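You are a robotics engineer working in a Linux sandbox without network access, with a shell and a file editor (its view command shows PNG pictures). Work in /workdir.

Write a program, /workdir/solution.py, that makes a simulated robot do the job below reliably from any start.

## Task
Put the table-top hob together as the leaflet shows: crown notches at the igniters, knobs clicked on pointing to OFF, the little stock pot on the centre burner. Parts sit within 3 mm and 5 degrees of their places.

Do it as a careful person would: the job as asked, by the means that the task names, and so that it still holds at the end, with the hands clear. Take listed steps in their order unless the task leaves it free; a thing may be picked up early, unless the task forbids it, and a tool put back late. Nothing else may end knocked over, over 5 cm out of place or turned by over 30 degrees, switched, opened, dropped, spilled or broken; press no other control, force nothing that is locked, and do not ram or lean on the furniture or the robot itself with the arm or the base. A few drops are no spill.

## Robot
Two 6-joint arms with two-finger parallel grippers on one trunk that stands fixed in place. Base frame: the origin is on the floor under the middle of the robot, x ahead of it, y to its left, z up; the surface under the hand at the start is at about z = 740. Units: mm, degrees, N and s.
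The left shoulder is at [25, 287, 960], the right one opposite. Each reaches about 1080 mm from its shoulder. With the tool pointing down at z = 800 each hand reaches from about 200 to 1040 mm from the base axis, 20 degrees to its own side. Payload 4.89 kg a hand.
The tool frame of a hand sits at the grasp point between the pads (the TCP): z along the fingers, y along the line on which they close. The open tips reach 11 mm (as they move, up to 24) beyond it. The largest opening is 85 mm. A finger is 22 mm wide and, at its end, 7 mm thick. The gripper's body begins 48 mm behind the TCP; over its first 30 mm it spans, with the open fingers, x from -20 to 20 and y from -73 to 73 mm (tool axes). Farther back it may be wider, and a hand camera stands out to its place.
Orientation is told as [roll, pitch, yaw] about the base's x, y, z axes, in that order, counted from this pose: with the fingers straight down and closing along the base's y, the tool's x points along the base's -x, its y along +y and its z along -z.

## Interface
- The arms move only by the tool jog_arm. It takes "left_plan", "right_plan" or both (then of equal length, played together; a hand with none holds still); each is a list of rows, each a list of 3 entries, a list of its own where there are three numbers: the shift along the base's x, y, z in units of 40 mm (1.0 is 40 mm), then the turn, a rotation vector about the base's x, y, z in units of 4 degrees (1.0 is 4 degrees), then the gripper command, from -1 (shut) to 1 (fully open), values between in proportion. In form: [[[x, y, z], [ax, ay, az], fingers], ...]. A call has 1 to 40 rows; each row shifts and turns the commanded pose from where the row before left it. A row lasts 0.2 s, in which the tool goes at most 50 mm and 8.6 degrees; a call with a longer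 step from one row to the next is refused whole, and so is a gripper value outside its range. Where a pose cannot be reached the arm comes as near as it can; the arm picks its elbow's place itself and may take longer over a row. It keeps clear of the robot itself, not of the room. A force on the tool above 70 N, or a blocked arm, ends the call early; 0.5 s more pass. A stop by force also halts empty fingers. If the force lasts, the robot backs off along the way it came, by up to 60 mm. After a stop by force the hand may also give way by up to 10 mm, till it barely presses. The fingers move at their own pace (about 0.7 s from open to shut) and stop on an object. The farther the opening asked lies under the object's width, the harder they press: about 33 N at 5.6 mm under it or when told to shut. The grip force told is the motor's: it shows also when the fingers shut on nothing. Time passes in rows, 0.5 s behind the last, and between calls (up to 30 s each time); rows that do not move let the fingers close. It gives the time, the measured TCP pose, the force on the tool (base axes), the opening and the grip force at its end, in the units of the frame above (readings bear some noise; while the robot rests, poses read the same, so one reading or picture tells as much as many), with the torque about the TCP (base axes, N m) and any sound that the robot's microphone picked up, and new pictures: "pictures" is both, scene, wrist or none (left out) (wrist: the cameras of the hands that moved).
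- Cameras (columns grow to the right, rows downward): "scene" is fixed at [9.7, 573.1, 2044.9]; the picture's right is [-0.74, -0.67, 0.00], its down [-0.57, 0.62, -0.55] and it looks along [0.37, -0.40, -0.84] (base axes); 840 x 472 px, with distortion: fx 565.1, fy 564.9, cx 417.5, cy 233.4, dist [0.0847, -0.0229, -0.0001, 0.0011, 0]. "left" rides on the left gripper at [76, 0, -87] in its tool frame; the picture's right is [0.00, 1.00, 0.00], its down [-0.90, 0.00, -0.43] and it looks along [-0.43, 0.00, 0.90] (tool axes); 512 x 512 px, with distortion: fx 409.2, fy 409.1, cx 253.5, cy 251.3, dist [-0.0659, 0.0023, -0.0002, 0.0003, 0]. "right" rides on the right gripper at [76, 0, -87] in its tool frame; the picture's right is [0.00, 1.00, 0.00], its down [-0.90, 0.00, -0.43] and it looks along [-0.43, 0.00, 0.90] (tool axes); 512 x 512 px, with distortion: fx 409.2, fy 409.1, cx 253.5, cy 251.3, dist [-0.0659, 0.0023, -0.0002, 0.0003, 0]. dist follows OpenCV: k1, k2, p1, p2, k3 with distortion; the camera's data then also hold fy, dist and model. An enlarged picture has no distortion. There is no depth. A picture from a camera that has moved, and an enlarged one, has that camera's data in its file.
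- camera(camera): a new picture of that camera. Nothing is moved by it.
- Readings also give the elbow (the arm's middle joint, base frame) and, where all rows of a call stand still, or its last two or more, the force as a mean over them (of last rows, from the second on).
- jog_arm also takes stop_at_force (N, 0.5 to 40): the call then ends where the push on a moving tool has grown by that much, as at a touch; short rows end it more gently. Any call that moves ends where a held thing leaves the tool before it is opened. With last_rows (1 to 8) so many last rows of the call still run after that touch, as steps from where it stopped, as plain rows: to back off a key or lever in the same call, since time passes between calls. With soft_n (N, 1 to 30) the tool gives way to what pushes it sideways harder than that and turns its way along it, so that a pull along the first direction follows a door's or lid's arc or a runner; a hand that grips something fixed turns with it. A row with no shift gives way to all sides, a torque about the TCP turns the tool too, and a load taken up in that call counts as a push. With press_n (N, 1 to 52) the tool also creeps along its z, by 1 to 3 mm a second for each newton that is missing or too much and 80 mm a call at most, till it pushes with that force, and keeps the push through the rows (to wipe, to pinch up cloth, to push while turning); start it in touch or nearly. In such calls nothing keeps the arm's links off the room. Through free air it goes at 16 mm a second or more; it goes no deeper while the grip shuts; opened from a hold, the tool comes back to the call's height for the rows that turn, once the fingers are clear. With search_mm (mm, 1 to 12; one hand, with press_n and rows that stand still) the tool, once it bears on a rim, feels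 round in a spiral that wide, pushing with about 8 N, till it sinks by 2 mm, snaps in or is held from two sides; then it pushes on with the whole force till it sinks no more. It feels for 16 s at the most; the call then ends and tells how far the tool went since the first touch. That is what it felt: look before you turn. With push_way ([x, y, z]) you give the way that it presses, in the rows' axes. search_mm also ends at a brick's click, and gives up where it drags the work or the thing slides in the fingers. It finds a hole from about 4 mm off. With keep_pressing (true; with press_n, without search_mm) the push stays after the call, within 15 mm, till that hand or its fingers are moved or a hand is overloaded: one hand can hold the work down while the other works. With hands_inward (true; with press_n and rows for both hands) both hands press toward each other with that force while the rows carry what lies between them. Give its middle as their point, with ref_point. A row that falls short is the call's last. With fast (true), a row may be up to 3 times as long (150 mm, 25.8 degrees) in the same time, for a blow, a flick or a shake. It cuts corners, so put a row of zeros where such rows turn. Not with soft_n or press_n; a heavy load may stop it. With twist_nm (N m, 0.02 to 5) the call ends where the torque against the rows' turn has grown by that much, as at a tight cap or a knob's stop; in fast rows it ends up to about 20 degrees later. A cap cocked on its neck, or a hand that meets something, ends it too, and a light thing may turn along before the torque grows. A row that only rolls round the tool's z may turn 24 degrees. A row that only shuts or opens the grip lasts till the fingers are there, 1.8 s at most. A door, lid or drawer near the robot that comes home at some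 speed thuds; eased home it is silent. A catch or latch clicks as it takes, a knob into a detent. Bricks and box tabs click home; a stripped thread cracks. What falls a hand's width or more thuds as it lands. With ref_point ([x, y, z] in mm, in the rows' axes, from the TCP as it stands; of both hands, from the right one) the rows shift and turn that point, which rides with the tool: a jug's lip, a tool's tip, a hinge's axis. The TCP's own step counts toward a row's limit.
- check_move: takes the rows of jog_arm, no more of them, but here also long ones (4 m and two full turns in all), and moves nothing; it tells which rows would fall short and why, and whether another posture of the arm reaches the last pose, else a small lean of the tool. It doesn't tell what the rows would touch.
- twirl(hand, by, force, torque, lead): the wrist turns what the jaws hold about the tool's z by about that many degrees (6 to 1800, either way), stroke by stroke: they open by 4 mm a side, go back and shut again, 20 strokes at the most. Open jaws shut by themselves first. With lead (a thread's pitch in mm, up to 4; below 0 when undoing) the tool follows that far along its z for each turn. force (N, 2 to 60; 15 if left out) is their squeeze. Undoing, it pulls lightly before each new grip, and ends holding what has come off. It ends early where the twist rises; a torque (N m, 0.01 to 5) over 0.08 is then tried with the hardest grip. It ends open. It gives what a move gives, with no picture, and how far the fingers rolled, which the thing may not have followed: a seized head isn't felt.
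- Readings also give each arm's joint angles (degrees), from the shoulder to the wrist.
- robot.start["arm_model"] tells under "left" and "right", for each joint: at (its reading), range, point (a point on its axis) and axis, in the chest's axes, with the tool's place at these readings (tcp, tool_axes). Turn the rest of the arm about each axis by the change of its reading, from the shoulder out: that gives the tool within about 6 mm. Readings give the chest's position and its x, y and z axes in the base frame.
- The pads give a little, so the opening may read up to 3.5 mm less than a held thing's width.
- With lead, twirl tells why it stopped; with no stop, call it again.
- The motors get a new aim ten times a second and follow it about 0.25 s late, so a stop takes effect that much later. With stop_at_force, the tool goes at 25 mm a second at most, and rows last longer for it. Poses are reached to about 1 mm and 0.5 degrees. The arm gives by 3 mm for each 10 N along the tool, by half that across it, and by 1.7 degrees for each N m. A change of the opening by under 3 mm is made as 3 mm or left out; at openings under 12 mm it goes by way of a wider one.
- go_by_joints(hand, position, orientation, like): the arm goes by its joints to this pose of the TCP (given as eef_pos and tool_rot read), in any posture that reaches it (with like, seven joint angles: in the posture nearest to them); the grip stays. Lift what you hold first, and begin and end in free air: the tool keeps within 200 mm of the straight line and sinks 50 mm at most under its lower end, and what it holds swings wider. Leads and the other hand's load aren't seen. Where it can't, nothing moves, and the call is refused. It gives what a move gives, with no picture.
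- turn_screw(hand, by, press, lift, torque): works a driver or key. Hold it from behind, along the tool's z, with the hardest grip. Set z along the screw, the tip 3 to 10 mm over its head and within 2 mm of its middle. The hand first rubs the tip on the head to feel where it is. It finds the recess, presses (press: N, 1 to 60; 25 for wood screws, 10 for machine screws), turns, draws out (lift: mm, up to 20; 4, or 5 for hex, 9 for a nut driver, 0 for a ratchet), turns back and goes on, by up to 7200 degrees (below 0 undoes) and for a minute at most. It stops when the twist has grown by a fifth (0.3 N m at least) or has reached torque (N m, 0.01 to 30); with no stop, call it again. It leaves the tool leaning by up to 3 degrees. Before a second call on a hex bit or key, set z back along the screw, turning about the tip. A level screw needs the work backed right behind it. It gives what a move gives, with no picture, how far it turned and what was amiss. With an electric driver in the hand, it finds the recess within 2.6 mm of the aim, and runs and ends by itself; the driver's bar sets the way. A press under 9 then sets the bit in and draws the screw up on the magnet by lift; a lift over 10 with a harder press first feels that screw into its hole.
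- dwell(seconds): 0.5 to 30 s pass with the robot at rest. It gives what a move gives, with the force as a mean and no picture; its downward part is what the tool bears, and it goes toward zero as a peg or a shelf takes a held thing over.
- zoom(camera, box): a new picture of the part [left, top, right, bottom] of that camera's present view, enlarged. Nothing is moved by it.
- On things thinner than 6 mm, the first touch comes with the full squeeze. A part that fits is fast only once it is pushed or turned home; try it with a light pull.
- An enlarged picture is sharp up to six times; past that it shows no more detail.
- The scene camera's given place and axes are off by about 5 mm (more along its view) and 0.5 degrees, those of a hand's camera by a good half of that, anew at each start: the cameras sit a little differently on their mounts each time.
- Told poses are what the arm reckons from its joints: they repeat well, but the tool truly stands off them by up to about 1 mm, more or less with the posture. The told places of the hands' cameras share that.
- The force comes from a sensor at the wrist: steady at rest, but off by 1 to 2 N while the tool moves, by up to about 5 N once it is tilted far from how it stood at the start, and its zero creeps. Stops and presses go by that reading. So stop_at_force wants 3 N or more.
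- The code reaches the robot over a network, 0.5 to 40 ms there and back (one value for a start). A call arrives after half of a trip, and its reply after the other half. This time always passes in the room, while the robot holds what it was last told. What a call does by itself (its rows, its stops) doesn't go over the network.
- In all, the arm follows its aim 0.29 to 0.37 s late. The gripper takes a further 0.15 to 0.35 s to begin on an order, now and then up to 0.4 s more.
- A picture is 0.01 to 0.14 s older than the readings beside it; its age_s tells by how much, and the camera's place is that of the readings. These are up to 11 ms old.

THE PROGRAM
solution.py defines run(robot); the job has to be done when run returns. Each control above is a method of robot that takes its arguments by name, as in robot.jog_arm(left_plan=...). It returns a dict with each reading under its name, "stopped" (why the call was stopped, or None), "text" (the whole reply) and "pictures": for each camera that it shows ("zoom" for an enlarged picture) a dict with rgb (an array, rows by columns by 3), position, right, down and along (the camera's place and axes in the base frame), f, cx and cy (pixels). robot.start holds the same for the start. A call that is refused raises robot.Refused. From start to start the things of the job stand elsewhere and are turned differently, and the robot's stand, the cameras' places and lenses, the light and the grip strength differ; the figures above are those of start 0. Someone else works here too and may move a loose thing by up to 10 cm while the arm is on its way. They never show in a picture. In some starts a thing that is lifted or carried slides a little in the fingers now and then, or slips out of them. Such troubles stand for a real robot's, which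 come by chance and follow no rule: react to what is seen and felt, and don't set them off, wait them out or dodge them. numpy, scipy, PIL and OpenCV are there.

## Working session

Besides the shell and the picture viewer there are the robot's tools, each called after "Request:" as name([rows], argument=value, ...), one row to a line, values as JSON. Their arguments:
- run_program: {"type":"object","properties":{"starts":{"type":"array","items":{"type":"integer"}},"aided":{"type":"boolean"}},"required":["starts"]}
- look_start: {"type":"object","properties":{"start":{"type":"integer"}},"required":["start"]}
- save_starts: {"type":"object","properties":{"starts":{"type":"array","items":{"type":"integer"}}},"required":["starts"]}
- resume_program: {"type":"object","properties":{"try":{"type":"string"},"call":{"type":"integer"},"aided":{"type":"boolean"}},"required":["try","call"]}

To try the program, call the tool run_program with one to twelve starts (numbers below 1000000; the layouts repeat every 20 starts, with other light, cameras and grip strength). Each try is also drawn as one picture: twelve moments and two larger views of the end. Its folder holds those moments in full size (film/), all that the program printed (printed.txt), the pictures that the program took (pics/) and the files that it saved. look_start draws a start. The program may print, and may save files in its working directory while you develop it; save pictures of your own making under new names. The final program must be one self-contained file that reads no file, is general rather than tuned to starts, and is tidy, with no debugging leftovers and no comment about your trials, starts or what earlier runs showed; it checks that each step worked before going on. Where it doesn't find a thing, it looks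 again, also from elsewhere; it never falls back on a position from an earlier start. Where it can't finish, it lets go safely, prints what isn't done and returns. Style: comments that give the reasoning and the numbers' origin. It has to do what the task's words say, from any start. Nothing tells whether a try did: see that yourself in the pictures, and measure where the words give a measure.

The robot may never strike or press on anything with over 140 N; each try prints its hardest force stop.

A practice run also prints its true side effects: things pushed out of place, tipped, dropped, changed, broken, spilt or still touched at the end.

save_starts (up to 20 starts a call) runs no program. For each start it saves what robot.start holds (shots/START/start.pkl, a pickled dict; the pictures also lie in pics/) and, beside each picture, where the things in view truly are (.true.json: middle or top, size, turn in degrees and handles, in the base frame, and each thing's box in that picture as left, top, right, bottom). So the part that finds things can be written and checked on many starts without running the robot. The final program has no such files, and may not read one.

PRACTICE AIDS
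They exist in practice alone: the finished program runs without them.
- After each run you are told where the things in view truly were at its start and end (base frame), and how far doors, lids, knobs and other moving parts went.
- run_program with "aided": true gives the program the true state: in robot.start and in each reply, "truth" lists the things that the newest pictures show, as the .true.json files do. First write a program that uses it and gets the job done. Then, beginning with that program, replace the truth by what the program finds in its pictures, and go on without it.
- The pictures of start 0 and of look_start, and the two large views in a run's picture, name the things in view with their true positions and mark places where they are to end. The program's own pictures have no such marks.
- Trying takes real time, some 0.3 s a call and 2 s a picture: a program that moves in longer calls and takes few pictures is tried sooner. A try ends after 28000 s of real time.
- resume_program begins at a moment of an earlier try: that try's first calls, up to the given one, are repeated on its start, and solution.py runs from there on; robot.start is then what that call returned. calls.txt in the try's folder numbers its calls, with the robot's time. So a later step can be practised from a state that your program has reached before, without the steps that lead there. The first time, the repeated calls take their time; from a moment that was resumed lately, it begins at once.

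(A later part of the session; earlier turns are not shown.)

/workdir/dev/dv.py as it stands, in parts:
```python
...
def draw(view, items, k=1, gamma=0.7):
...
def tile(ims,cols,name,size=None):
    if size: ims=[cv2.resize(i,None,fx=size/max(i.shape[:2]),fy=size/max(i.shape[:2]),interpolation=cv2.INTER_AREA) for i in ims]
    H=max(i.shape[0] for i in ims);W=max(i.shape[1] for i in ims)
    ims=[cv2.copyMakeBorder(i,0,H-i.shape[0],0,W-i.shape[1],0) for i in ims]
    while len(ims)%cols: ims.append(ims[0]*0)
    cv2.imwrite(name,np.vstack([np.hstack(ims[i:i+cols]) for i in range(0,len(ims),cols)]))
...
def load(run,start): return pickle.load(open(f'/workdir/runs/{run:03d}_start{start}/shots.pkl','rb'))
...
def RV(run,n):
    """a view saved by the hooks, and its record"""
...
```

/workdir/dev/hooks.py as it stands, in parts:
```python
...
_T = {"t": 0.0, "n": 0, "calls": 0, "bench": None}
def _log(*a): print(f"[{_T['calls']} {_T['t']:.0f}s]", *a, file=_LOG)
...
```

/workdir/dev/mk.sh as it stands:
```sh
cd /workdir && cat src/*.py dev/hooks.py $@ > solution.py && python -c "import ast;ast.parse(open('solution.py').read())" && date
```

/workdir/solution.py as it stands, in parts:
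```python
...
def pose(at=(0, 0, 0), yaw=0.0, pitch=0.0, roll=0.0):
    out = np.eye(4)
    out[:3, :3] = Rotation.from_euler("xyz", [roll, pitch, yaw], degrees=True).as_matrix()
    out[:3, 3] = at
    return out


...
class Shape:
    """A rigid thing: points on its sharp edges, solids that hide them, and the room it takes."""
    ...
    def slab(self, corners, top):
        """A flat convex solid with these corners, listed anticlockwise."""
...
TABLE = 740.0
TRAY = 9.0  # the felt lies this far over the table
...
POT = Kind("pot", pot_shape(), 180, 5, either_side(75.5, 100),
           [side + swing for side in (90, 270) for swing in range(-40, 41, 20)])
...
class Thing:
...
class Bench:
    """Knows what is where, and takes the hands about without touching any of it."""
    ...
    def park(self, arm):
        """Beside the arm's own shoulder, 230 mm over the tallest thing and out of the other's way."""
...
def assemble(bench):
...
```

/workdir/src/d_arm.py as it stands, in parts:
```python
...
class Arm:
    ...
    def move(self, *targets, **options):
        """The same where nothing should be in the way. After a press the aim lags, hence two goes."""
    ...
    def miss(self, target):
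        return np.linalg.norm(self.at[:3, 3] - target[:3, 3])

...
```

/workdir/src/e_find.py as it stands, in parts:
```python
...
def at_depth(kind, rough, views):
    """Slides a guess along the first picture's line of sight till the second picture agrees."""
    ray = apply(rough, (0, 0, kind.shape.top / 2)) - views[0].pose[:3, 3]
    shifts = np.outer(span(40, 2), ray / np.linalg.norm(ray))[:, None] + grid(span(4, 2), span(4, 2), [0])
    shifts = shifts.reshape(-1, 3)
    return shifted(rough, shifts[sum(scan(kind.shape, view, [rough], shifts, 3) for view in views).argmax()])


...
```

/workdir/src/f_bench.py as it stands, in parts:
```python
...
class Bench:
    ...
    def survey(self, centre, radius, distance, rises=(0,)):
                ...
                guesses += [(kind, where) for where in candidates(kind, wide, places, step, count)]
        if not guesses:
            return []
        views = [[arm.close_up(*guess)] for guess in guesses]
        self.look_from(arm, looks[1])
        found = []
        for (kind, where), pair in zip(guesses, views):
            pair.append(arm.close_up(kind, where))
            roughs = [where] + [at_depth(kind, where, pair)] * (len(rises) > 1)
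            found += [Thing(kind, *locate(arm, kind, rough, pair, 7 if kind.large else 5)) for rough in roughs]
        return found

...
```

Request:
run_program(starts=[1,3,6,8,11,14])

```text
start 1: the program crashed; ended at 5 s after 3 calls; force stops 0; side effects: none; picture: runs/013_start1/film.png
truly, at the start (base frame, mm): table-top hob middle [555.0, 70.0, 781.0], turned -90.0 degrees; small burner crown middle [612.0, -409.0, 758.0], turned -173.0 degrees; small burner cover middle [695.0, -263.0, 755.0], turned -90.0 degrees; medium burner crown middle [610.0, -263.0, 758.0], turned 140.0 degrees; medium burner cover middle [734.0, -488.0, 746.0], turned -15.0 degrees; big burner crown middle [445.0, 447.0, 758.0], turned -176.0 degrees; ring burner cover middle [613.0, 440.0, 755.0], turned -90.0 degrees; inner burner crown middle [707.0, 485.0, 758.0], turned -90.0 degrees; inner burner cover middle [785.0, 589.0, 746.0], turned -94.0 degrees; side grate middle [825.0, 267.0, 771.0], turned -90.0 degrees; ringed centre grate middle [825.0, -105.0, 771.0], turned -90.0 degrees; side grate middle [825.0, 92.0, 771.0], turned -90.0 degrees; knob bezel middle [523.0, -241.0, 753.0], turned -90.0 degrees; knob bezel middle [523.0, -310.0, 753.0], turned -90.0 degrees; knob bezel middle [411.0, -380.0, 753.0], turned 84.0 degrees; little stock pot middle [878.0, -361.0, 803.0], turned -98.0 degrees
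truly, at the end (base frame, mm): table-top hob middle [555.0, 70.0, 781.0], turned -90.0 degrees; small burner crown middle [612.0, -409.0, 758.0], turned -173.0 degrees; small burner cover middle [695.0, -263.0, 755.0], turned -90.0 degrees; medium burner crown middle [610.0, -263.0, 758.0], turned 140.0 degrees; medium burner cover middle [734.0, -488.0, 746.0], turned -15.0 degrees; big burner crown middle [445.0, 447.0, 758.0], turned -176.0 degrees; ring burner cover middle [613.0, 440.0, 755.0], turned -90.0 degrees; inner burner crown middle [707.0, 485.0, 758.0], turned -90.0 degrees; inner burner cover middle [785.0, 589.0, 746.0], turned -94.0 degrees; side grate middle [825.0, 267.0, 771.0], turned -90.0 degrees; ringed centre grate middle [825.0, -105.0, 771.0], turned -90.0 degrees; side grate middle [825.0, 92.0, 771.0], turned -90.0 degrees; knob bezel middle [523.0, -241.0, 753.0], turned -90.0 degrees; knob bezel middle [523.0, -310.0, 753.0], turned -90.0 degrees; knob bezel middle [411.0, -380.0, 753.0], turned 84.0 degrees; little stock pot middle [878.0, -361.0, 803.0], turned -98.0 degrees
t 5 cpu 2
Traceback (most recent call last):
  File "solution.py", line 1516, in run
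    try: _run(robot)
         ~~~~^^^^^^^
  File "solution.py", line 1423, in run
    assemble(bench)
    ~~~~~~~~^^^^^^^
  File "solution.py", line 1404, in assemble
    bench.calibrate(arm)
    ~~~~~~~~~~~~~~~^^^^^
  File "solution.py", line 1478, in _c
    _cal(self, arm); _log("CAL", arm.side, arm.hob[:3, 3].round(2), turn_between(np.eye(4), arm.hob).round(2), arm.mount[:3, 3].round(2))
    ~~~~^^^^^^^^^^^
  File "solution.py", line 1054, in calibrate
    self.look_from(arm, where)
    ~~~~~~~~~~~~~~^^^^^^^^^^^^
  File "solution.py", line 1022, in look_from
    self.travel(arm, where)
    ~~~~~~~~~~~^^^^^^^^^^^^
  File "solution.py", line 980, in travel
    arm.move(*[start] * (arm.miss(start) > 0.5), end, stride=stride)
              ~~~~~~~~^~~~~~~~~~~~~~~~~~~~~~~~~
TypeError: can't multiply sequence by non-int of type 'numpy.bool'

start 3: the program crashed; ended at 5 s after 3 calls; force stops 0; side effects: none; picture: runs/013_start3/film.png
truly, at the start (base frame, mm): table-top hob middle [655.0, 120.0, 781.0], turned -90.0 degrees; small burner crown middle [710.0, -307.0, 758.0], turned -20.0 degrees; small burner cover middle [795.0, -213.0, 755.0], turned -90.0 degrees; medium burner crown middle [710.0, -213.0, 758.0], turned 140.0 degrees; medium burner cover middle [786.0, -420.0, 746.0], turned 177.0 degrees; big burner crown middle [528.0, 492.0, 758.0], turned -104.0 degrees; ring burner cover middle [713.0, 490.0, 755.0], turned -90.0 degrees; inner burner crown middle [807.0, 535.0, 758.0], turned -90.0 degrees; inner burner cover middle [909.0, 528.0, 746.0], turned 133.0 degrees; side grate middle [925.0, 317.0, 771.0], turned -90.0 degrees; ringed centre grate middle [925.0, -55.0, 771.0], turned -90.0 degrees; side grate middle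 [925.0, 142.0, 771.0], turned -90.0 degrees; knob bezel middle [552.0, -342.0, 753.0], turned -84.0 degrees; knob bezel middle [807.0, -282.0, 753.0], turned -107.0 degrees; knob bezel middle [587.0, -438.0, 744.0], turned -94.0 degrees; little stock pot middle [958.0, -308.0, 803.0], turned -76.0 degrees
truly, at the end (base frame, mm): table-top hob middle [655.0, 120.0, 781.0], turned -90.0 degrees; small burner crown middle [710.0, -307.0, 758.0], turned -20.0 degrees; small burner cover middle [795.0, -213.0, 755.0], turned -90.0 degrees; medium burner crown middle [710.0, -213.0, 758.0], turned 140.0 degrees; medium burner cover middle [786.0, -420.0, 746.0], turned 177.0 degrees; big burner crown middle [528.0, 492.0, 758.0], turned -104.0 degrees; ring burner cover middle [713.0, 490.0, 755.0], turned -90.0 degrees; inner burner crown middle [807.0, 535.0, 758.0], turned -90.0 degrees; inner burner cover middle [909.0, 528.0, 746.0], turned 133.0 degrees; side grate middle [925.0, 317.0, 771.0], turned -90.0 degrees; ringed centre grate middle [925.0, -55.0, 771.0], turned -90.0 degrees; side grate middle [925.0, 142.0, 771.0], turned -90.0 degrees; knob bezel middle [552.0, -342.0, 753.0], turned -84.0 degrees; knob bezel middle [807.0, -282.0, 753.0], turned -107.0 degrees; knob bezel middle [587.0, -438.0, 744.0], turned -94.0 degrees; little stock pot middle [958.0, -308.0, 803.0], turned -76.0 degrees
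t 5 cpu 2
Traceback (most recent call last):
  File "solution.py", line 1516, in run
    try: _run(robot)
         ~~~~^^^^^^^
  File "solution.py", line 1423, in run
    assemble(bench)
    ~~~~~~~~^^^^^^^
  File "solution.py", line 1404, in assemble
    bench.calibrate(arm)
    ~~~~~~~~~~~~~~~^^^^^
  File "solution.py", line 1478, in _c
    _cal(self, arm); _log("CAL", arm.side, arm.hob[:3, 3].round(2), turn_between(np.eye(4), arm.hob).round(2), arm.mount[:3, 3].round(2))
    ~~~~^^^^^^^^^^^
  File "solution.py", line 1054, in calibrate
    self.look_from(arm, where)
    ~~~~~~~~~~~~~~^^^^^^^^^^^^
  File "solution.py", line 1022, in look_from
    self.travel(arm, where)
    ~~~~~~~~~~~^^^^^^^^^^^^
  File "solution.py", line 980, in travel
    arm.move(*[start] * (arm.miss(start) > 0.5), end, stride=stride)
              ~~~~~~~~^~~~~~~~~~~~~~~~~~~~~~~~~
TypeError: can't multiply sequence by non-int of type 'numpy.bool'

start 6: the program crashed; ended at 5 s after 3 calls; force stops 0; side effects: none; picture: runs/013_start6/film.png
truly, at the start (base frame, mm): table-top hob middle [705.0, 120.0, 781.0], turned -90.0 degrees; small burner crown middle [760.0, -307.0, 758.0], turned -20.0 degrees; small burner cover middle [845.0, -213.0, 755.0], turned -90.0 degrees; medium burner crown middle [760.0, -213.0, 758.0], turned 140.0 degrees; medium burner cover middle [845.0, -307.0, 755.0], turned -90.0 degrees; big burner crown middle [627.0, 490.0, 758.0], turned 70.0 degrees; ring burner cover middle [763.0, 490.0, 755.0], turned -90.0 degrees; inner burner crown middle [857.0, 535.0, 758.0], turned -90.0 degrees; inner burner cover middle [857.0, 450.0, 755.0], turned -90.0 degrees; side grate middle [975.0, 317.0, 771.0], turned -90.0 degrees; ringed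 centre grate middle [975.0, -55.0, 771.0], turned -90.0 degrees; side grate middle [975.0, 142.0, 771.0], turned -90.0 degrees; knob bezel middle [657.0, -424.0, 744.0], turned -33.0 degrees; knob bezel middle [672.0, -208.0, 753.0], turned -15.0 degrees; knob bezel middle [673.0, -329.0, 753.0], turned -90.0 degrees; little stock pot middle [1005.0, -293.0, 803.0], turned -90.0 degrees
truly, at the end (base frame, mm): table-top hob middle [705.0, 120.0, 781.0], turned -90.0 degrees; small burner crown middle [760.0, -307.0, 758.0], turned -20.0 degrees; small burner cover middle [845.0, -213.0, 755.0], turned -90.0 degrees; medium burner crown middle [760.0, -213.0, 758.0], turned 140.0 degrees; medium burner cover middle [845.0, -307.0, 755.0], turned -90.0 degrees; big burner crown middle [627.0, 490.0, 758.0], turned 70.0 degrees; ring burner cover middle [763.0, 490.0, 755.0], turned -90.0 degrees; inner burner crown middle [857.0, 535.0, 758.0], turned -90.0 degrees; inner burner cover middle [857.0, 450.0, 755.0], turned -90.0 degrees; side grate middle [975.0, 317.0, 771.0], turned -90.0 degrees; ringed centre grate middle [975.0, -55.0, 771.0], turned -90.0 degrees; side grate middle [975.0, 142.0, 771.0], turned -90.0 degrees; knob bezel middle [657.0, -424.0, 744.0], turned -33.0 degrees; knob bezel middle [672.0, -208.0, 753.0], turned -15.0 degrees; knob bezel middle [673.0, -329.0, 753.0], turned -90.0 degrees; little stock pot middle [1005.0, -293.0, 803.0], turned -90.0 degrees
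t 5 cpu 1
Traceback (most recent call last):
  File "solution.py", line 1516, in run
    try: _run(robot)
         ~~~~^^^^^^^
  File "solution.py", line 1423, in run
    assemble(bench)
    ~~~~~~~~^^^^^^^
  File "solution.py", line 1404, in assemble
    bench.calibrate(arm)
    ~~~~~~~~~~~~~~~^^^^^
  File "solution.py", line 1478, in _c
    _cal(self, arm); _log("CAL", arm.side, arm.hob[:3, 3].round(2), turn_between(np.eye(4), arm.hob).round(2), arm.mount[:3, 3].round(2))
    ~~~~^^^^^^^^^^^
  File "solution.py", line 1054, in calibrate
    self.look_from(arm, where)
    ~~~~~~~~~~~~~~^^^^^^^^^^^^
  File "solution.py", line 1022, in look_from
    self.travel(arm, where)
    ~~~~~~~~~~~^^^^^^^^^^^^
  File "solution.py", line 980, in travel
    arm.move(*[start] * (arm.miss(start) > 0.5), end, stride=stride)
              ~~~~~~~~^~~~~~~~~~~~~~~~~~~~~~~~~
TypeError: can't multiply sequence by non-int of type 'numpy.bool'

start 8: the program crashed; ended at 4 s after 3 calls; force stops 0; side effects: none; picture: runs/013_start8/film.png
truly, at the start (base frame, mm): table-top hob middle [555.0, -30.0, 781.0], turned -90.0 degrees; small burner crown middle [610.0, -457.0, 758.0], turned -20.0 degrees; small burner cover middle [695.0, -363.0, 755.0], turned -90.0 degrees; medium burner crown middle [610.0, -363.0, 758.0], turned 140.0 degrees; medium burner cover middle [695.0, -457.0, 755.0], turned -90.0 degrees; big burner crown middle [441.0, 315.0, 758.0], turned -130.0 degrees; ring burner cover middle [613.0, 340.0, 755.0], turned -90.0 degrees; inner burner crown middle [707.0, 385.0, 758.0], turned -90.0 degrees; inner burner cover middle [707.0, 300.0, 755.0], turned -90.0 degrees; side grate middle [863.0, 251.0, 767.0], turned 170.0 degrees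; ringed centre grate middle [825.0, -205.0, 771.0], turned -90.0 degrees; side grate middle [825.0, -8.0, 771.0], turned -90.0 degrees; knob bezel middle [455.0, -481.0, 753.0], turned -6.0 degrees; knob bezel middle [649.0, -570.0, 744.0], turned 180.0 degrees; knob bezel middle [468.0, -572.0, 744.0], turned -87.0 degrees; little stock pot middle [853.0, -441.0, 803.0], turned -98.0 degrees
truly, at the end (base frame, mm): table-top hob middle [555.0, -30.0, 781.0], turned -90.0 degrees; small burner crown middle [610.0, -457.0, 758.0], turned -20.0 degrees; small burner cover middle [695.0, -363.0, 755.0], turned -90.0 degrees; medium burner crown middle [610.0, -363.0, 758.0], turned 140.0 degrees; medium burner cover middle [695.0, -457.0, 755.0], turned -90.0 degrees; big burner crown middle [441.0, 315.0, 758.0], turned -130.0 degrees; ring burner cover middle [613.0, 340.0, 755.0], turned -90.0 degrees; inner burner crown middle [707.0, 385.0, 758.0], turned -90.0 degrees; inner burner cover middle [707.0, 300.0, 755.0], turned -90.0 degrees; side grate middle [863.0, 251.0, 767.0], turned 170.0 degrees; ringed centre grate middle [825.0, -205.0, 771.0], turned -90.0 degrees; side grate middle [825.0, -8.0, 771.0], turned -90.0 degrees; knob bezel middle [455.0, -481.0, 753.0], turned -6.0 degrees; knob bezel middle [649.0, -570.0, 744.0], turned 180.0 degrees; knob bezel middle [468.0, -572.0, 744.0], turned -87.0 degrees; little stock pot middle [853.0, -441.0, 803.0], turned -98.0 degrees
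t 4 cpu 1
Traceback (most recent call last):
  File "solution.py", line 1516, in run
    try: _run(robot)
         ~~~~^^^^^^^
  File "solution.py", line 1423, in run
    assemble(bench)
    ~~~~~~~~^^^^^^^
  File "solution.py", line 1404, in assemble
    bench.calibrate(arm)
    ~~~~~~~~~~~~~~~^^^^^
  File "solution.py", line 1478, in _c
    _cal(self, arm); _log("CAL", arm.side, arm.hob[:3, 3].round(2), turn_between(np.eye(4), arm.hob).round(2), arm.mount[:3, 3].round(2))
    ~~~~^^^^^^^^^^^
  File "solution.py", line 1054, in calibrate
    self.look_from(arm, where)
    ~~~~~~~~~~~~~~^^^^^^^^^^^^
  File "solution.py", line 1022, in look_from
    self.travel(arm, where)
    ~~~~~~~~~~~^^^^^^^^^^^^
  File "solution.py", line 980, in travel
    arm.move(*[start] * (arm.miss(start) > 0.5), end, stride=stride)
              ~~~~~~~~^~~~~~~~~~~~~~~~~~~~~~~~~
TypeError: can't multiply sequence by non-int of type 'numpy.bool'

start 11: the program crashed; ended at 6 s after 3 calls; force stops 0; side effects: none; picture: runs/013_start11/film.png
truly, at the start (base frame, mm): table-top hob middle [655.0, 170.0, 781.0], turned -90.0 degrees; small burner crown middle [694.0, -259.0, 758.0], turned 72.0 degrees; small burner cover middle [810.0, -145.0, 755.0], turned 17.0 degrees; medium burner crown middle [710.0, -163.0, 758.0], turned 140.0 degrees; medium burner cover middle [795.0, -257.0, 755.0], turned -90.0 degrees; big burner crown middle [548.0, 529.0, 758.0], turned -133.0 degrees; ring burner cover middle [713.0, 540.0, 755.0], turned -90.0 degrees; inner burner crown middle [807.0, 585.0, 758.0], turned -90.0 degrees; inner burner cover middle [904.0, 549.0, 746.0], turned 135.0 degrees; side grate middle [925.0, 367.0, 771.0], turned -90.0 degrees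; ringed centre grate middle [925.0, -5.0, 771.0], turned -90.0 degrees; side grate middle [925.0, 192.0, 771.0], turned -90.0 degrees; knob bezel middle [623.0, -141.0, 753.0], turned -90.0 degrees; knob bezel middle [585.0, -297.0, 753.0], turned 10.0 degrees; knob bezel middle [770.0, -371.0, 744.0], turned 137.0 degrees; little stock pot middle [954.0, -256.0, 803.0], turned -94.0 degrees
truly, at the end (base frame, mm): table-top hob middle [655.0, 170.0, 781.0], turned -90.0 degrees; small burner crown middle [694.0, -259.0, 758.0], turned 72.0 degrees; small burner cover middle [810.0, -145.0, 755.0], turned 17.0 degrees; medium burner crown middle [710.0, -163.0, 758.0], turned 140.0 degrees; medium burner cover middle [795.0, -257.0, 755.0], turned -90.0 degrees; big burner crown middle [548.0, 529.0, 758.0], turned -133.0 degrees; ring burner cover middle [713.0, 540.0, 755.0], turned -90.0 degrees; inner burner crown middle [807.0, 585.0, 758.0], turned -90.0 degrees; inner burner cover middle [904.0, 549.0, 746.0], turned 135.0 degrees; side grate middle [925.0, 367.0, 771.0], turned -90.0 degrees; ringed centre grate middle [925.0, -5.0, 771.0], turned -90.0 degrees; side grate middle [925.0, 192.0, 771.0], turned -90.0 degrees; knob bezel middle [623.0, -141.0, 753.0], turned -90.0 degrees; knob bezel middle [585.0, -297.0, 753.0], turned 10.0 degrees; knob bezel middle [770.0, -371.0, 744.0], turned 137.0 degrees; little stock pot middle [954.0, -256.0, 803.0], turned -94.0 degrees
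t 6 cpu 1
Traceback (most recent call last):
  File "solution.py", line 1516, in run
    try: _run(robot)
         ~~~~^^^^^^^
  File "solution.py", line 1423, in run
    assemble(bench)
    ~~~~~~~~^^^^^^^
  File "solution.py", line 1404, in assemble
    bench.calibrate(arm)
    ~~~~~~~~~~~~~~~^^^^^
  File "solution.py", line 1478, in _c
    _cal(self, arm); _log("CAL", arm.side, arm.hob[:3, 3].round(2), turn_between(np.eye(4), arm.hob).round(2), arm.mount[:3, 3].round(2))
    ~~~~^^^^^^^^^^^
  File "solution.py", line 1054, in calibrate
    self.look_from(arm, where)
    ~~~~~~~~~~~~~~^^^^^^^^^^^^
  File "solution.py", line 1022, in look_from
    self.travel(arm, where)
    ~~~~~~~~~~~^^^^^^^^^^^^
  File "solution.py", line 980, in travel
    arm.move(*[start] * (arm.miss(start) > 0.5), end, stride=stride)
              ~~~~~~~~^~~~~~~~~~~~~~~~~~~~~~~~~
TypeError: can't multiply sequence by non-int of type 'numpy.bool'

start 14: the program crashed; ended at 5 s after 3 calls; force stops 0; side effects: none; picture: runs/013_start14/film.png
truly, at the start (base frame, mm): table-top hob middle [555.0, 120.0, 781.0], turned -90.0 degrees; small burner crown middle [683.0, -411.0, 749.0], turned -87.0 degrees; small burner cover middle [695.0, -213.0, 755.0], turned -90.0 degrees; medium burner crown middle [610.0, -213.0, 758.0], turned 140.0 degrees; medium burner cover middle [695.0, -307.0, 755.0], turned -90.0 degrees; big burner crown middle [434.0, 473.0, 758.0], turned 163.0 degrees; ring burner cover middle [613.0, 490.0, 755.0], turned -90.0 degrees; inner burner crown middle [707.0, 535.0, 758.0], turned -90.0 degrees; inner burner cover middle [707.0, 450.0, 755.0], turned -90.0 degrees; side grate middle [825.0, 317.0, 771.0], turned -90.0 degrees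; ringed centre grate middle [840.0, -59.0, 771.0], turned -86.0 degrees; side grate middle [825.0, 142.0, 771.0], turned -90.0 degrees; knob bezel middle [469.0, -433.0, 744.0], turned -44.0 degrees; knob bezel middle [593.0, -437.0, 744.0], turned -77.0 degrees; knob bezel middle [589.0, -348.0, 753.0], turned -149.0 degrees; little stock pot middle [844.0, -295.0, 803.0], turned -93.0 degrees
truly, at the end (base frame, mm): table-top hob middle [555.0, 120.0, 781.0], turned -90.0 degrees; small burner crown middle [683.0, -411.0, 749.0], turned -87.0 degrees; small burner cover middle [695.0, -213.0, 755.0], turned -90.0 degrees; medium burner crown middle [610.0, -213.0, 758.0], turned 140.0 degrees; medium burner cover middle [695.0, -307.0, 755.0], turned -90.0 degrees; big burner crown middle [434.0, 473.0, 758.0], turned 163.0 degrees; ring burner cover middle [613.0, 490.0, 755.0], turned -90.0 degrees; inner burner crown middle [707.0, 535.0, 758.0], turned -90.0 degrees; inner burner cover middle [707.0, 450.0, 755.0], turned -90.0 degrees; side grate middle [825.0, 317.0, 771.0], turned -90.0 degrees; ringed centre grate middle [840.0, -59.0, 771.0], turned -86.0 degrees; side grate middle [825.0, 142.0, 771.0], turned -90.0 degrees; knob bezel middle [469.0, -433.0, 744.0], turned -44.0 degrees; knob bezel middle [593.0, -437.0, 744.0], turned -77.0 degrees; knob bezel middle [589.0, -348.0, 753.0], turned -149.0 degrees; little stock pot middle [844.0, -295.0, 803.0], turned -93.0 degrees
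t 5 cpu 2
Traceback (most recent call last):
  File "solution.py", line 1516, in run
    try: _run(robot)
         ~~~~^^^^^^^
  File "solution.py", line 1423, in run
    assemble(bench)
    ~~~~~~~~^^^^^^^
  File "solution.py", line 1404, in assemble
    bench.calibrate(arm)
    ~~~~~~~~~~~~~~~^^^^^
  File "solution.py", line 1478, in _c
    _cal(self, arm); _log("CAL", arm.side, arm.hob[:3, 3].round(2), turn_between(np.eye(4), arm.hob).round(2), arm.mount[:3, 3].round(2))
    ~~~~^^^^^^^^^^^
  File "solution.py", line 1054, in calibrate
    self.look_from(arm, where)
    ~~~~~~~~~~~~~~^^^^^^^^^^^^
  File "solution.py", line 1022, in look_from
    self.travel(arm, where)
    ~~~~~~~~~~~^^^^^^^^^^^^
  File "solution.py", line 980, in travel
    arm.move(*[start] * (arm.miss(start) > 0.5), end, stride=stride)
              ~~~~~~~~^~~~~~~~~~~~~~~~~~~~~~~~~
TypeError: can't multiply sequence by non-int of type 'numpy.bool'
```

```bash
cd /workdir; python3 - <<'EOF'
s=open('src/f_bench.py').read()
s=s.replace('''        arm.move(*[start] * (arm.miss(start) > 0.5), end, stride=stride)
''','''        arm.move(*([start, end] if arm.miss(start) > 0.5 else [end]), stride=stride)
''')
s=s.replace('''            roughs = [where] + [at_depth(kind, where, pair)] * (len(rises) > 1)
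''','''            roughs = [where, at_depth(kind, where, pair)] if len(rises) > 1 else [where]
''')
open('src/f_bench.py','w').write(s)
EOF
sh dev/mk.sh
```

```text
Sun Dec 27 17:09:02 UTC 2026
```

Request:
run_program(starts=[1])

```text
start 1: the program ran to its end; ended at 1482 s after 744 calls; force stops 0; side effects: none; picture: runs/014_start1/film.png
truly, at the start (base frame, mm): table-top hob middle [555.0, 70.0, 781.0], turned -90.0 degrees; small burner crown middle [612.0, -409.0, 758.0], turned -173.0 degrees; small burner cover middle [695.0, -263.0, 755.0], turned -90.0 degrees; medium burner crown middle [610.0, -263.0, 758.0], turned 140.0 degrees; medium burner cover middle [734.0, -488.0, 746.0], turned -15.0 degrees; big burner crown middle [445.0, 447.0, 758.0], turned -176.0 degrees; ring burner cover middle [613.0, 440.0, 755.0], turned -90.0 degrees; inner burner crown middle [707.0, 485.0, 758.0], turned -90.0 degrees; inner burner cover middle [785.0, 589.0, 746.0], turned -94.0 degrees; side grate middle [825.0, 267.0, 771.0], turned -90.0 degrees; ringed centre grate middle [825.0, -105.0, 771.0], turned -90.0 degrees; side grate middle [825.0, 92.0, 771.0], turned -90.0 degrees; knob bezel middle [523.0, -241.0, 753.0], turned -90.0 degrees; knob bezel middle [523.0, -310.0, 753.0], turned -90.0 degrees; knob bezel middle [411.0, -380.0, 753.0], turned 84.0 degrees; little stock pot middle [878.0, -361.0, 803.0], turned -98.0 degrees
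truly, at the end (base frame, mm): table-top hob middle [555.0, 70.0, 781.0], turned -90.0 degrees; small burner crown middle [588.0, 237.0, 816.0], turned -90.0 degrees; small burner cover middle [588.0, 238.0, 826.0], turned -90.0 degrees; medium burner crown middle [588.0, -97.0, 816.0], turned -91.0 degrees; medium burner cover middle [588.0, -97.0, 826.0], turned -15.0 degrees; big burner crown middle [586.0, 70.0, 816.0], turned -89.0 degrees; ring burner cover middle [586.0, 70.0, 826.0], turned -118.0 degrees; side grate middle [587.0, 237.0, 825.0], turned -90.0 degrees; ringed centre grate middle [589.0, 69.0, 825.0], turned -90.0 degrees; side grate middle [587.0, -97.0, 825.0], turned -90.0 degrees; knob bezel middle [443.0, -97.0, 807.0], turned -90.0 degrees; knob bezel middle [443.0, 70.0, 807.0], turned -90.0 degrees; knob bezel middle [443.0, 238.0, 807.0], turned 80.0 degrees; little stock pot middle [593.0, 68.0, 911.0], turned -92.0 degrees; brass control knob middle [443.0, 70.0, 827.0], turned -90.0 degrees; brass control knob middle [443.0, 237.0, 827.0], turned -90.0 degrees
pot: it sits off its place
pot: it sits off its place
pot: it sits off its place
pot: it sits off its place
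pot: it sits off its place
pot: it doesn't sink into its seat
pot: it sits off its place
pot: it sits off its place
Not done: pot
t 1482 cpu 145
```

```bash
cd /workdir; n=$(grep -n "PLAN pot" runs/014_start1/log.txt | head -1 | cut -d: -f1); tail -n +$n runs/014_start1/log.txt | sed -E 's/, "stopped in row[^"]*"/ STOP/; s/"stopped in row[^"]*"/STOP/' | head -n 62 | cut -c1-190; grep RESULT runs/014_start1/log.txt | cut -c1-120
```

```text
[570 1110s] PLAN pot -> pot right [ 290.44 -430.51  -62.5 ] y172.4 t0.1 grip [ 57.84 -48.53 124.22] y-130.0 t0.0 turn -180 merit 19.3 cpu 0.7
[572 1117s]   fit pick [572] [ 290.76 -431.14  -63.17] y172.2 t0.2 d [-0.4   0.58 -0.66] [ 0.1  0.1 -0.2] s0.65
[573 1120s]   jog right 13 {'stop_at_force': 6} [ 239.16 -374.74   74.52] y42.2 t0.1 F [-0.6, -0.7, 0.1] w 15.7 []
[574 1122s]   jog right 7 {'stop_at_force': 6} [ 239.79 -375.55   61.42] y42.2 t0.2 F [-0.9, -0.4, 0.3] w 15.7 []
[575 1124s]   jog right 2 {} [ 240.19 -375.35   61.32] y42.6 t1.2 F [1.7, -0.5, -0.8] w 7.7 []
[577 1126s]   fit <genexpr> [577] [ 287.58 -430.25  -34.3 ] y171.8 t0.8 d [1.12 0.63 0.54] [-0.  -0.1  0.1] s0.16
[577 1126s]   fit <genexpr> [577] [ 277.74 -418.39  -44.4 ] y169.3 t9.1 d [-0.13 -0.55 -0.52] [-0.3  0.1 -2.5] s0.50
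[577 1126s]   held [  -1.03  -56.77 -135.52] y127.1 t9.3 moved [-0.58 15.9  -9.48] [ 8.1 -2.1 -2.5]
[579 1136s]   fit <genexpr> [579] [-2.03  0.48 73.44] y179.8 t0.3 d [ 1.9  -0.52  0.42] [-0.  -0.5 -0. ] s0.59
[579 1136s]   fit <genexpr> [579] [-1.42 -0.06 72.42] y179.6 t0.4 d [ 0.88 -1.04  1.33] [-0.4 -0.1 -0.2] s0.57
[579 1136s]   held [  -1.79  -55.02 -134.85] y127.1 t9.6 moved [-0.75  1.75  0.67] [0.4 0.3 0.1]
[581 1140s]   jog right 5 {'stop_at_force': 6} [-57.07  50.77 187.4 ] y52.8 t9.8 F [-1.6, -0.4, -7.1] w 6.7 []
[582 1142s]   jog right 5 {'stop_at_force': 6} [-57.16  52.07 181.2 ] y52.8 t9.9 F [-1.4, -0.2, -7.0] w 7.2 []
[582 1142s]   goal [-56.92  51.27 168.88] y52.9 t9.6 now off [-0.21  0.79 12.32] [-0.2 -0.1 -0.1]
[583 1145s]   jog right 11 {'stop_at_force': 4} [-57.73  51.16 169.1 ] y52.9 t9.6 F [-0.5, 0.3, -6.2] w 6.7 [STOP]
[583 1145s]   SUNK pot off [-0.81 -0.11  0.22] [ 0.4 -0.3  0. ]
[584 1146s]   jog right 2 {} [-58.13  51.16 168.9 ] y52.9 t9.7 F [-0.9, 0.8, -0.8] w 12.8 []
[589 1158s]   refine pot [587, 589] [-0.18  0.72 45.17] y-180.0 t0.5 -> [-0.79  3.12 45.19] y179.9 t0.1 s0.64
[589 1158s] RESULT pot [-0.79  3.12  0.19] y179.9 t0.1 s0.64 it sits off its place
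[589 1158s] PRINT pot: it sits off its place
[589 1158s] PLAN pot -> pot right [-0.79  3.12 45.19] y179.9 t0.1 grip [ 57.84 -48.53 124.22] y-130.0 t0.0 turn -180 merit 19.7 cpu 1.1
[591 1163s]   fit pick [591] [-0.59  2.7  45.42] y179.7 t0.1 d [-0.21  0.41  0.23] [ 0.1  0.2 -0.2] s0.81
[592 1166s]   jog right 13 {'stop_at_force': 6} [-58.16  52.06 183.  ] y49.7 t0.1 F [-0.2, -1.0, -0.2] w 16.3 []
[593 1169s]   jog right 7 {'stop_at_force': 6} [-58.93  51.86 169.2 ] y49.7 t0.1 F [-0.9, -0.2, 0.0] w 16.3 []
[594 1170s]   jog right 2 {} [-58.53  51.76 169.3 ] y49.7 t0.9 F [0.4, 0.3, -0.1] w 7.7 []
[596 1172s]   fit <genexpr> [596] [-3.17  4.28 73.73] y179.3 t0.9 d [0.22 0.01 0.29] [ 0.2  0.2 -0. ] s0.18
[596 1172s]   fit <genexpr> [596] [-16.96  14.12  61.05] y179.4 t10.1 d [ 1.78 -0.82  2.47] [-0.5 -0.5  0. ] s0.54
[596 1172s]   held [  -1.79  -57.   -137.56] y130.1 t9.7 moved [ -1.75  16.94 -12.49] [ 8.7 -2.1  0. ]
[598 1178s]   jog right 6 {'stop_at_force': 10} [-56.2   55.87 199.8 ] y49.9 t9.7 F [-0.9, 0.2, -8.0] w 7.7 []
[599 1178s]   fit <genexpr> [599] [-1.37 -0.16 73.03] y178.4 t0.4 d [ 1.53  0.42 -0.66] [ 0.1 -0.5 -1.6] s0.27
[599 1178s]   fit <genexpr> [599] [-2.97  1.97 69.68] y-179.7 t2.2 d [1.18 1.01 1.56] [-0.1 -0.3  0.4] s0.52
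[599 1178s]   held [  -2.37  -52.89 -140.95] y130.4 t11.9 moved [-0.59  4.11 -3.4 ] [2.3 0.1 0.4]
[601 1182s]   jog right 5 {'stop_at_force': 6} [-57.08  57.77 191.4 ] y49.4 t12.1 F [-1.1, 0.0, -6.7] w 8.0 []
[602 1184s]   jog right 5 {'stop_at_force': 6} [-56.47  57.77 184.2 ] y49.3 t11.7 F [-1.3, -0.1, -7.6] w 8.0 []
[602 1184s]   goal [-56.74  57.42 172.09] y49.6 t11.9 now off [ 0.3   0.34 12.11] [ 0.2 -0.  -0.2]
[603 1186s]   jog right 11 {'stop_at_force': 4} [-56.64  57.46 171.1 ] y49.9 t12.0 F [-1.6, 0.0, -5.5] w 7.7 [STOP]
[603 1186s]   SUNK pot off [ 0.1   0.04 -0.99] [-0.1 -0.1  0.3]
[604 1188s]   jog right 2 {} [-56.64  57.46 171.2 ] y49.9 t12.0 F [-1.0, -0.4, -0.6] w 13.1 []
[609 1200s]   refine pot [607, 609] [ 0.5   0.2  44.11] y-179.7 t0.1 -> [-3.17  5.06 44.95] y176.8 t0.1 s0.65
[609 1200s] RESULT pot [-3.17  5.06 -0.05] y176.8 t0.1 s0.65 it sits off its place
[609 1200s] PRINT pot: it sits off its place
[609 1200s] PLAN pot -> pot right [-3.17  5.06 44.95] y176.8 t0.1 grip [ 57.84 -48.53 124.22] y-130.0 t0.0 turn -180 merit 19.7 cpu 1.1
[611 1204s]   fit pick [611] [-2.98  4.84 45.36] y176.6 t0.2 d [-0.21  0.21  0.41] [ 0.1  0.2 -0.2] s0.82
[612 1208s]   jog right 13 {'stop_at_force': 6} [-58.57  56.46 183.4 ] y46.9 t0.3 F [-0.9, -0.8, -0.4] w 16.3 []
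[613 1210s]   jog right 7 {'stop_at_force': 6} [-58.73  57.36 169.2 ] y46.4 t0.2 F [-0.5, -0.5, -0.9] w 16.3 []
[614 1212s]   jog right 2 {} [-58.04  57.16 169.6 ] y46.6 t0.9 F [0.1, 0.0, 0.2] w 8.0 []
[616 1214s]   fit <genexpr> [616] [-5.77  6.46 72.23] y177.2 t0.8 d [ 0.26 -0.18 -1.23] [ 0.3 -0.1  0.8] s0.19
[616 1214s]   fit <genexpr> [616] [-19.08  16.82  61.13] y176.5 t9.8 d [ 1.87 -0.9   2.62] [-0.6 -0.5  0.1] s0.50
[616 1214s]   held [  -2.46  -57.12 -137.67] y130.1 t9.6 moved [ -1.73  17.08 -12.38] [ 8.8 -2.1  0.1]
[618 1219s]   jog right 6 {'stop_at_force': 10} [-55.7   56.27 199.5 ] y49.9 t9.8 F [-1.2, -0.5, -7.7] w 7.2 []
[619 1219s]   fit <genexpr> [619] [-1.01 -0.04 72.87] y178.8 t0.6 d [ 1.21 -0.39 -0.61] [ 0.  -0.6 -1.3] s0.37
[619 1219s]   fit <genexpr> [619] [-5.61  0.97 75.17] y179.1 t1.9 d [2.14 0.51 2.3 ] [ 0.8 -0.5 -1.3] s0.54
[619 1219s]   held [  -5.23  -52.12 -135.22] y129.1 t11.7 moved [-2.77  5.    2.45] [ 1.9 -0.8 -1.1]
[621 1223s]   jog right 5 {'stop_at_force': 6} [-52.67  58.57 186.01] y50.8 t11.9 F [-0.8, -0.4, -6.3] w 7.7 []
[622 1225s]   jog right 5 {'stop_at_force': 6} [-53.26  57.87 179.01] y50.8 t11.9 F [-0.1, -0.2, -6.8] w 7.7 []
[622 1225s]   goal [-52.76  58.09 166.94] y50.9 t11.7 now off [-0.47 -0.23 12.07] [-0.2 -0.1 -0.1]
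[623 1227s]   jog right 11 {'stop_at_force': 4} [-52.74  58.07 171.21] y51.4 t11.5 F [-1.2, 0.2, -7.0] w 7.7 [STOP]
[624 1229s]   jog right 8 {'stop_at_force': 10, 'soft_n': 2} [-53.14  58.47 169.41] y51.3 t11.7 F [-1.4, 0.2, -4.8] w 6.7 [STOP]
[624 1229s]   SUNK pot off [-0.37  0.37  2.47] [ 0.1 -0.   0.4]
[625 1231s]   jog right 2 {} [-53.14  58.47 169.41] y51.3 t11.7 F [-1.6, -0.2, -0.4] w 12.8 []
[630 1242s]   refine pot [628, 630] [ 0.16  0.9  47.45] y-179.6 t0.1 -> [ 4.23  7.67 45.13] y178.6 t0.2 s0.57
[630 1242s] RESULT pot [4.23 7.67 0.13] y178.6 t0.2 s0.57 it sits off its place
[213 298s] RESULT big crown [ 0.21 -0.75 -0.19] y0.3 t0.2 s0.82 None
[234 342s] RESULT inner crown [0.55 0.51 0.12] y0.1 t0.8 s0.69 None
[255 391s] RESULT medium crown [0.3  0.23 0.37] y-1.4 t1.3 s0.64 None
[277 444s] RESULT small crown [-0.46  0.34 -0.37] y0.1 t0.3 s0.70 None
[298 490s] RESULT ring cover [ 0.57 -1.58 -0.41] y-30.5 t0.1 s0.80 None
[318 531s] RESULT inner cover [ 0.1  -0.1  -0.25] y-30.1 t3.2 s0.63 None
[341 586s] RESULT medium cover [-0.2  -0.61 -0.96] y-0.1 t3.6 s0.61 None
[363 636s] RESULT small cover [-0.26  0.42 -0.02] y-0.2 t0.4 s0.68 None
[385 685s] RESULT left grate [-0.75 -0.62  0.15] y-0.0 t0.2 s0.90 None
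[409 748s] RESULT middle grate [-0.01 -0.05 -0.22] y-0.0 t0.2 s0.77 None
[430 794s] RESULT right grate [-0.79 -0.57 -0.12] y0.2 t0.4 s0.88 None
[453 851s] RESULT left bezel [ 0.13  0.48 -0.14] y0.2 t0.4 s0.56 None
[476 901s] RESULT middle bezel [ 0.38 -0.65  0.12] y-0.0 t0.5 s0.54 None
[499 949s] RESULT right bezel [ 0.   -0.48 -0.06] y0.3 t0.9 s0.63 None
[523 1004s] RESULT left knob [-0.34  0.22 -0.17] y-0.4 t1.4 s0.60 None
[546 1060s] RESULT middle knob [ 0.28  0.01 -0.34] y-0.4 t0.6 s0.62 None
[570 1110s] RESULT right knob [ 0.04  0.01 -0.28] y0.8 t0.8 s0.69 None
[589 1158s] RESULT pot [-0.79  3.12  0.19] y179.9 t0.1 s0.64 it sits off its place
[609 1200s] RESULT pot [-3.17  5.06 -0.05] y176.8 t0.1 s0.65 it sits off its place
[630 1242s] RESULT pot [4.23 7.67 0.13] y178.6 t0.2 s0.57 it sits off its place
[650 1284s] RESULT pot [-0.32  3.57  0.07] y175.4 t0.2 s0.63 it sits off its place
[670 1326s] RESULT pot [-3.22  4.35  0.13] y177.8 t0.1 s0.67 it sits off its place
[722 1434s] RESULT pot [ 4.58 -2.33  0.35] y178.1 t0.1 s0.63 it sits off its place
[743 1477s] RESULT pot [ 4.06 -2.25  0.16] y177.6 t0.0 s0.63 it sits off its place
```

View /workdir/runs/014_start1/film.png

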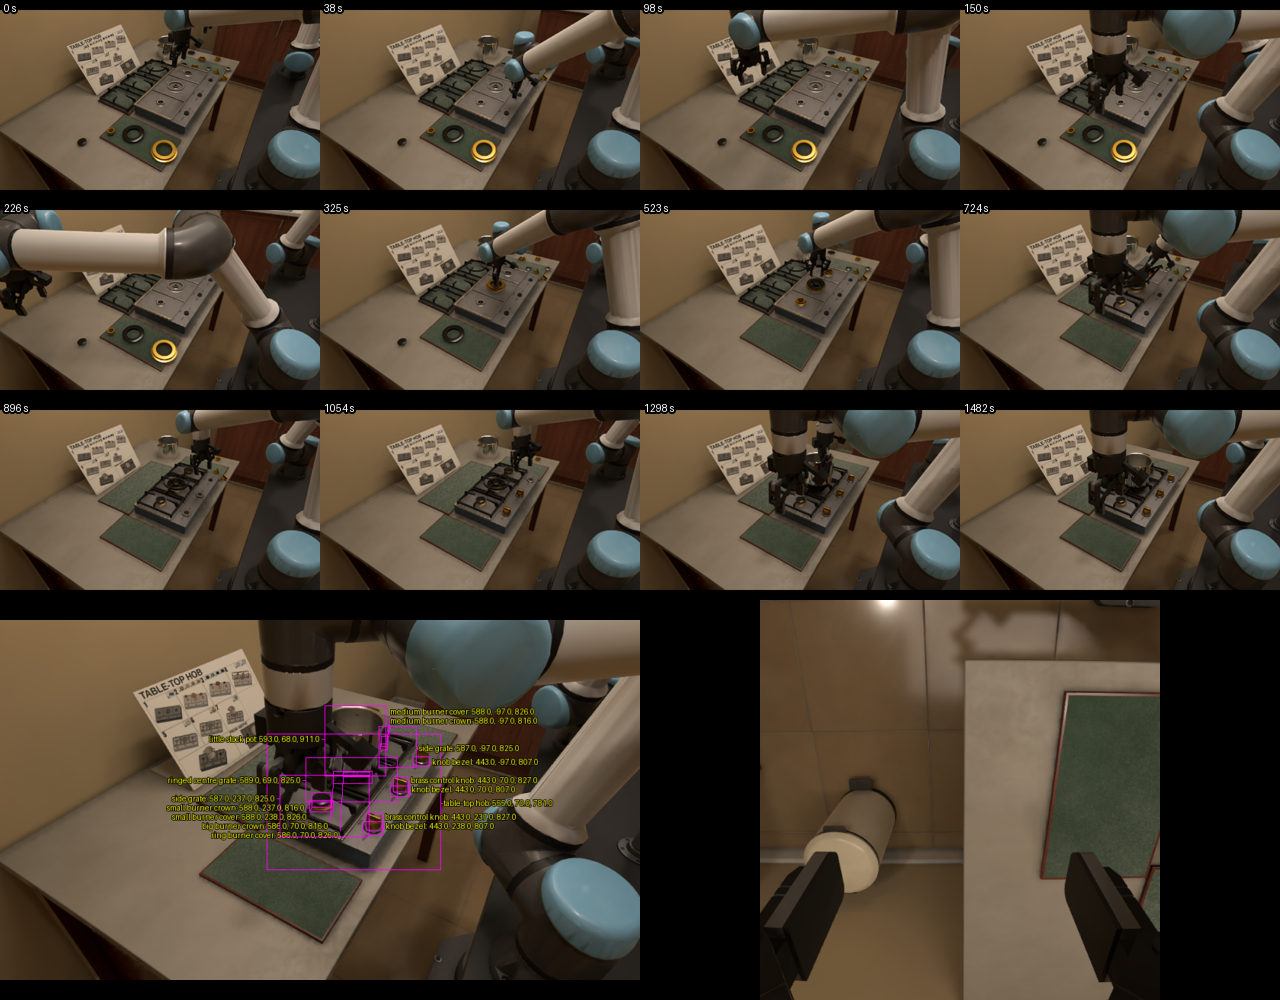

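```bash
cd /workdir; cat >> dev/hooks.py <<'EOF'
_slab = Shape.slab
def _sl(self, corners, top): self.corners = corners; return _slab(self, corners, top)
Shape.slab = _sl
def _dump(bench):
    st = bench.arms[0].robot.start
    start = {"arm_model": st["arm_model"], "chest position": st["chest position"],
             "pictures": {s: {k: st["pictures"][s][k] for k in ("f", "cx", "cy")} for s in ("left", "right")}}
    os.makedirs("state", exist_ok=True)
    pickle.dump(dict(start=start, arms=[(a.mount, a.hob, a.order) for a in bench.arms], hob=bench.hob,
                     things=[(t.kind.name, t.at, t.support, t.doubted) for t in bench.things],
                     seats=[bench.things.index(s.thing) if s.thing else None for s in bench.seats],
                     trays=[t.corners for t in bench.trays], busy=bench.busy and bench.busy.side, mishaps=bench.mishaps),
                open(f"state/{_T['calls']}.pkl", "wb"))
_bring = bring
def bring(bench, seat): _dump(bench); return _bring(bench, seat)
_search = Bench.search
def _se(self): _dump(self); return _search(self)
Bench.search = _se
EOF
cat > dev/resume.py <<'EOF'


# ======== resume harness
import base64
class _Proxy:
    def __init__(self, robot, start): self._r, self.start = robot, start
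    def __getattr__(self, k): return getattr(self._r, k)
def _restore(robot):
    S = pickle.loads(base64.b64decode(_STATE))
    start = dict(robot.start if "left_eef_pos" in robot.start else robot.dwell(seconds=0.5)); start.update(S["start"])
    for p in start["pictures"].values(): p["rgb"] = np.zeros((512, 512, 3))
    b = Bench(_Proxy(robot, start)); b.hob = S["hob"]; b.mishaps = S["mishaps"]
    for a, (m, h, o) in zip(b.arms, S["arms"]): a.mount, a.hob, a.order = m, h, o
    K = {s.kind.name: s.kind for s in b.seats}
    for n, at, s, d in S["things"]:
        b.things.append(Thing(K[n], at, s)); b.things[-1].doubted = d
    for s, i in zip(b.seats, S["seats"]): s.thing = None if i is None else b.things[i]
    b.trays = [Shape().slab(c, TABLE + TRAY + 1) for c in S["trays"]]
    b.busy = {a.side: a for a in b.arms}.get(S["busy"])
    return b
def _go(b):
    b.find_hob = lambda: None; b.calibrate = lambda arm: None
    assemble(b); b.park(b.busy or b.arms[0])
def run(robot):
    try: _go(_restore(robot))
    except Exception:
        _log(traceback.format_exc()); raise
EOF
cat > dev/mkr.sh <<'EOF'
#!/bin/sh
# dev/mkr.sh state.pkl [extra]
cd /workdir; cat src/*.py dev/hooks.py dev/resume.py $2 > solution.py; echo "_STATE = '$(base64 -w0 $1)'" >> solution.py
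EOF
cat > /tmp/t1.py <<'EOF'
exec(open('/workdir/dev/dv.py').read())
st=pickle.load(open('/workdir/shots/1/start.pkl','rb'))
recs={}
for f in sorted(glob.glob('/workdir/runs/014_start1/v/*.pkl'),key=lambda f:int(os.path.basename(f)[:-4])):
    r=pickle.load(open(f,'rb')); recs[r['side']]=r
hob=recs['right']['hob']; S=seats()
things=[(s.kind.name,hob@s.at,0.8,False) for s in S[:-1]]+[('pot',hob@pose((290.44,-430.51,-62.5),172.4),0.7,False)]
start={"arm_model":st["arm_model"],"chest position":st["chest position"],"pictures":{s:{k:st["pictures"][s][k] for k in ("f","cx","cy")} for s in ("left","right")}}
pickle.dump(dict(start=start,arms=[(recs[s]['mount'],recs[s]['hob'],85.) for s in ('left','right')],hob=hob,things=things,seats=list(range(len(S)-1))+[None],trays=[],busy=pickle.load(open('/workdir/runs/014_start1/v/570.pkl','rb'))['side'],mishaps=[]),open('/workdir/dev/s014_570.pkl','wb'))
ims=[]
for n,p,y in ((572,(290.76,-431.14,-63.17),172.2),(587,(-0.79,3.12,45.19),179.9),(589,(-0.79,3.12,45.19),179.9)):
    v=RV('014',n); ims.append(draw(v,[(POT.shape,hob@pose(p,y))]))
for n,m in ((577,579),(579,587),(599,599)):
    v=RV('014',n); ims.append(draw(v,[(POT.shape,v.r['at']@RV('014',579).r['held'])]))
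tile(ims,3,'/tmp/a.png',500)
EOF
python3 /tmp/t1.py
```

```text
(no output)
```

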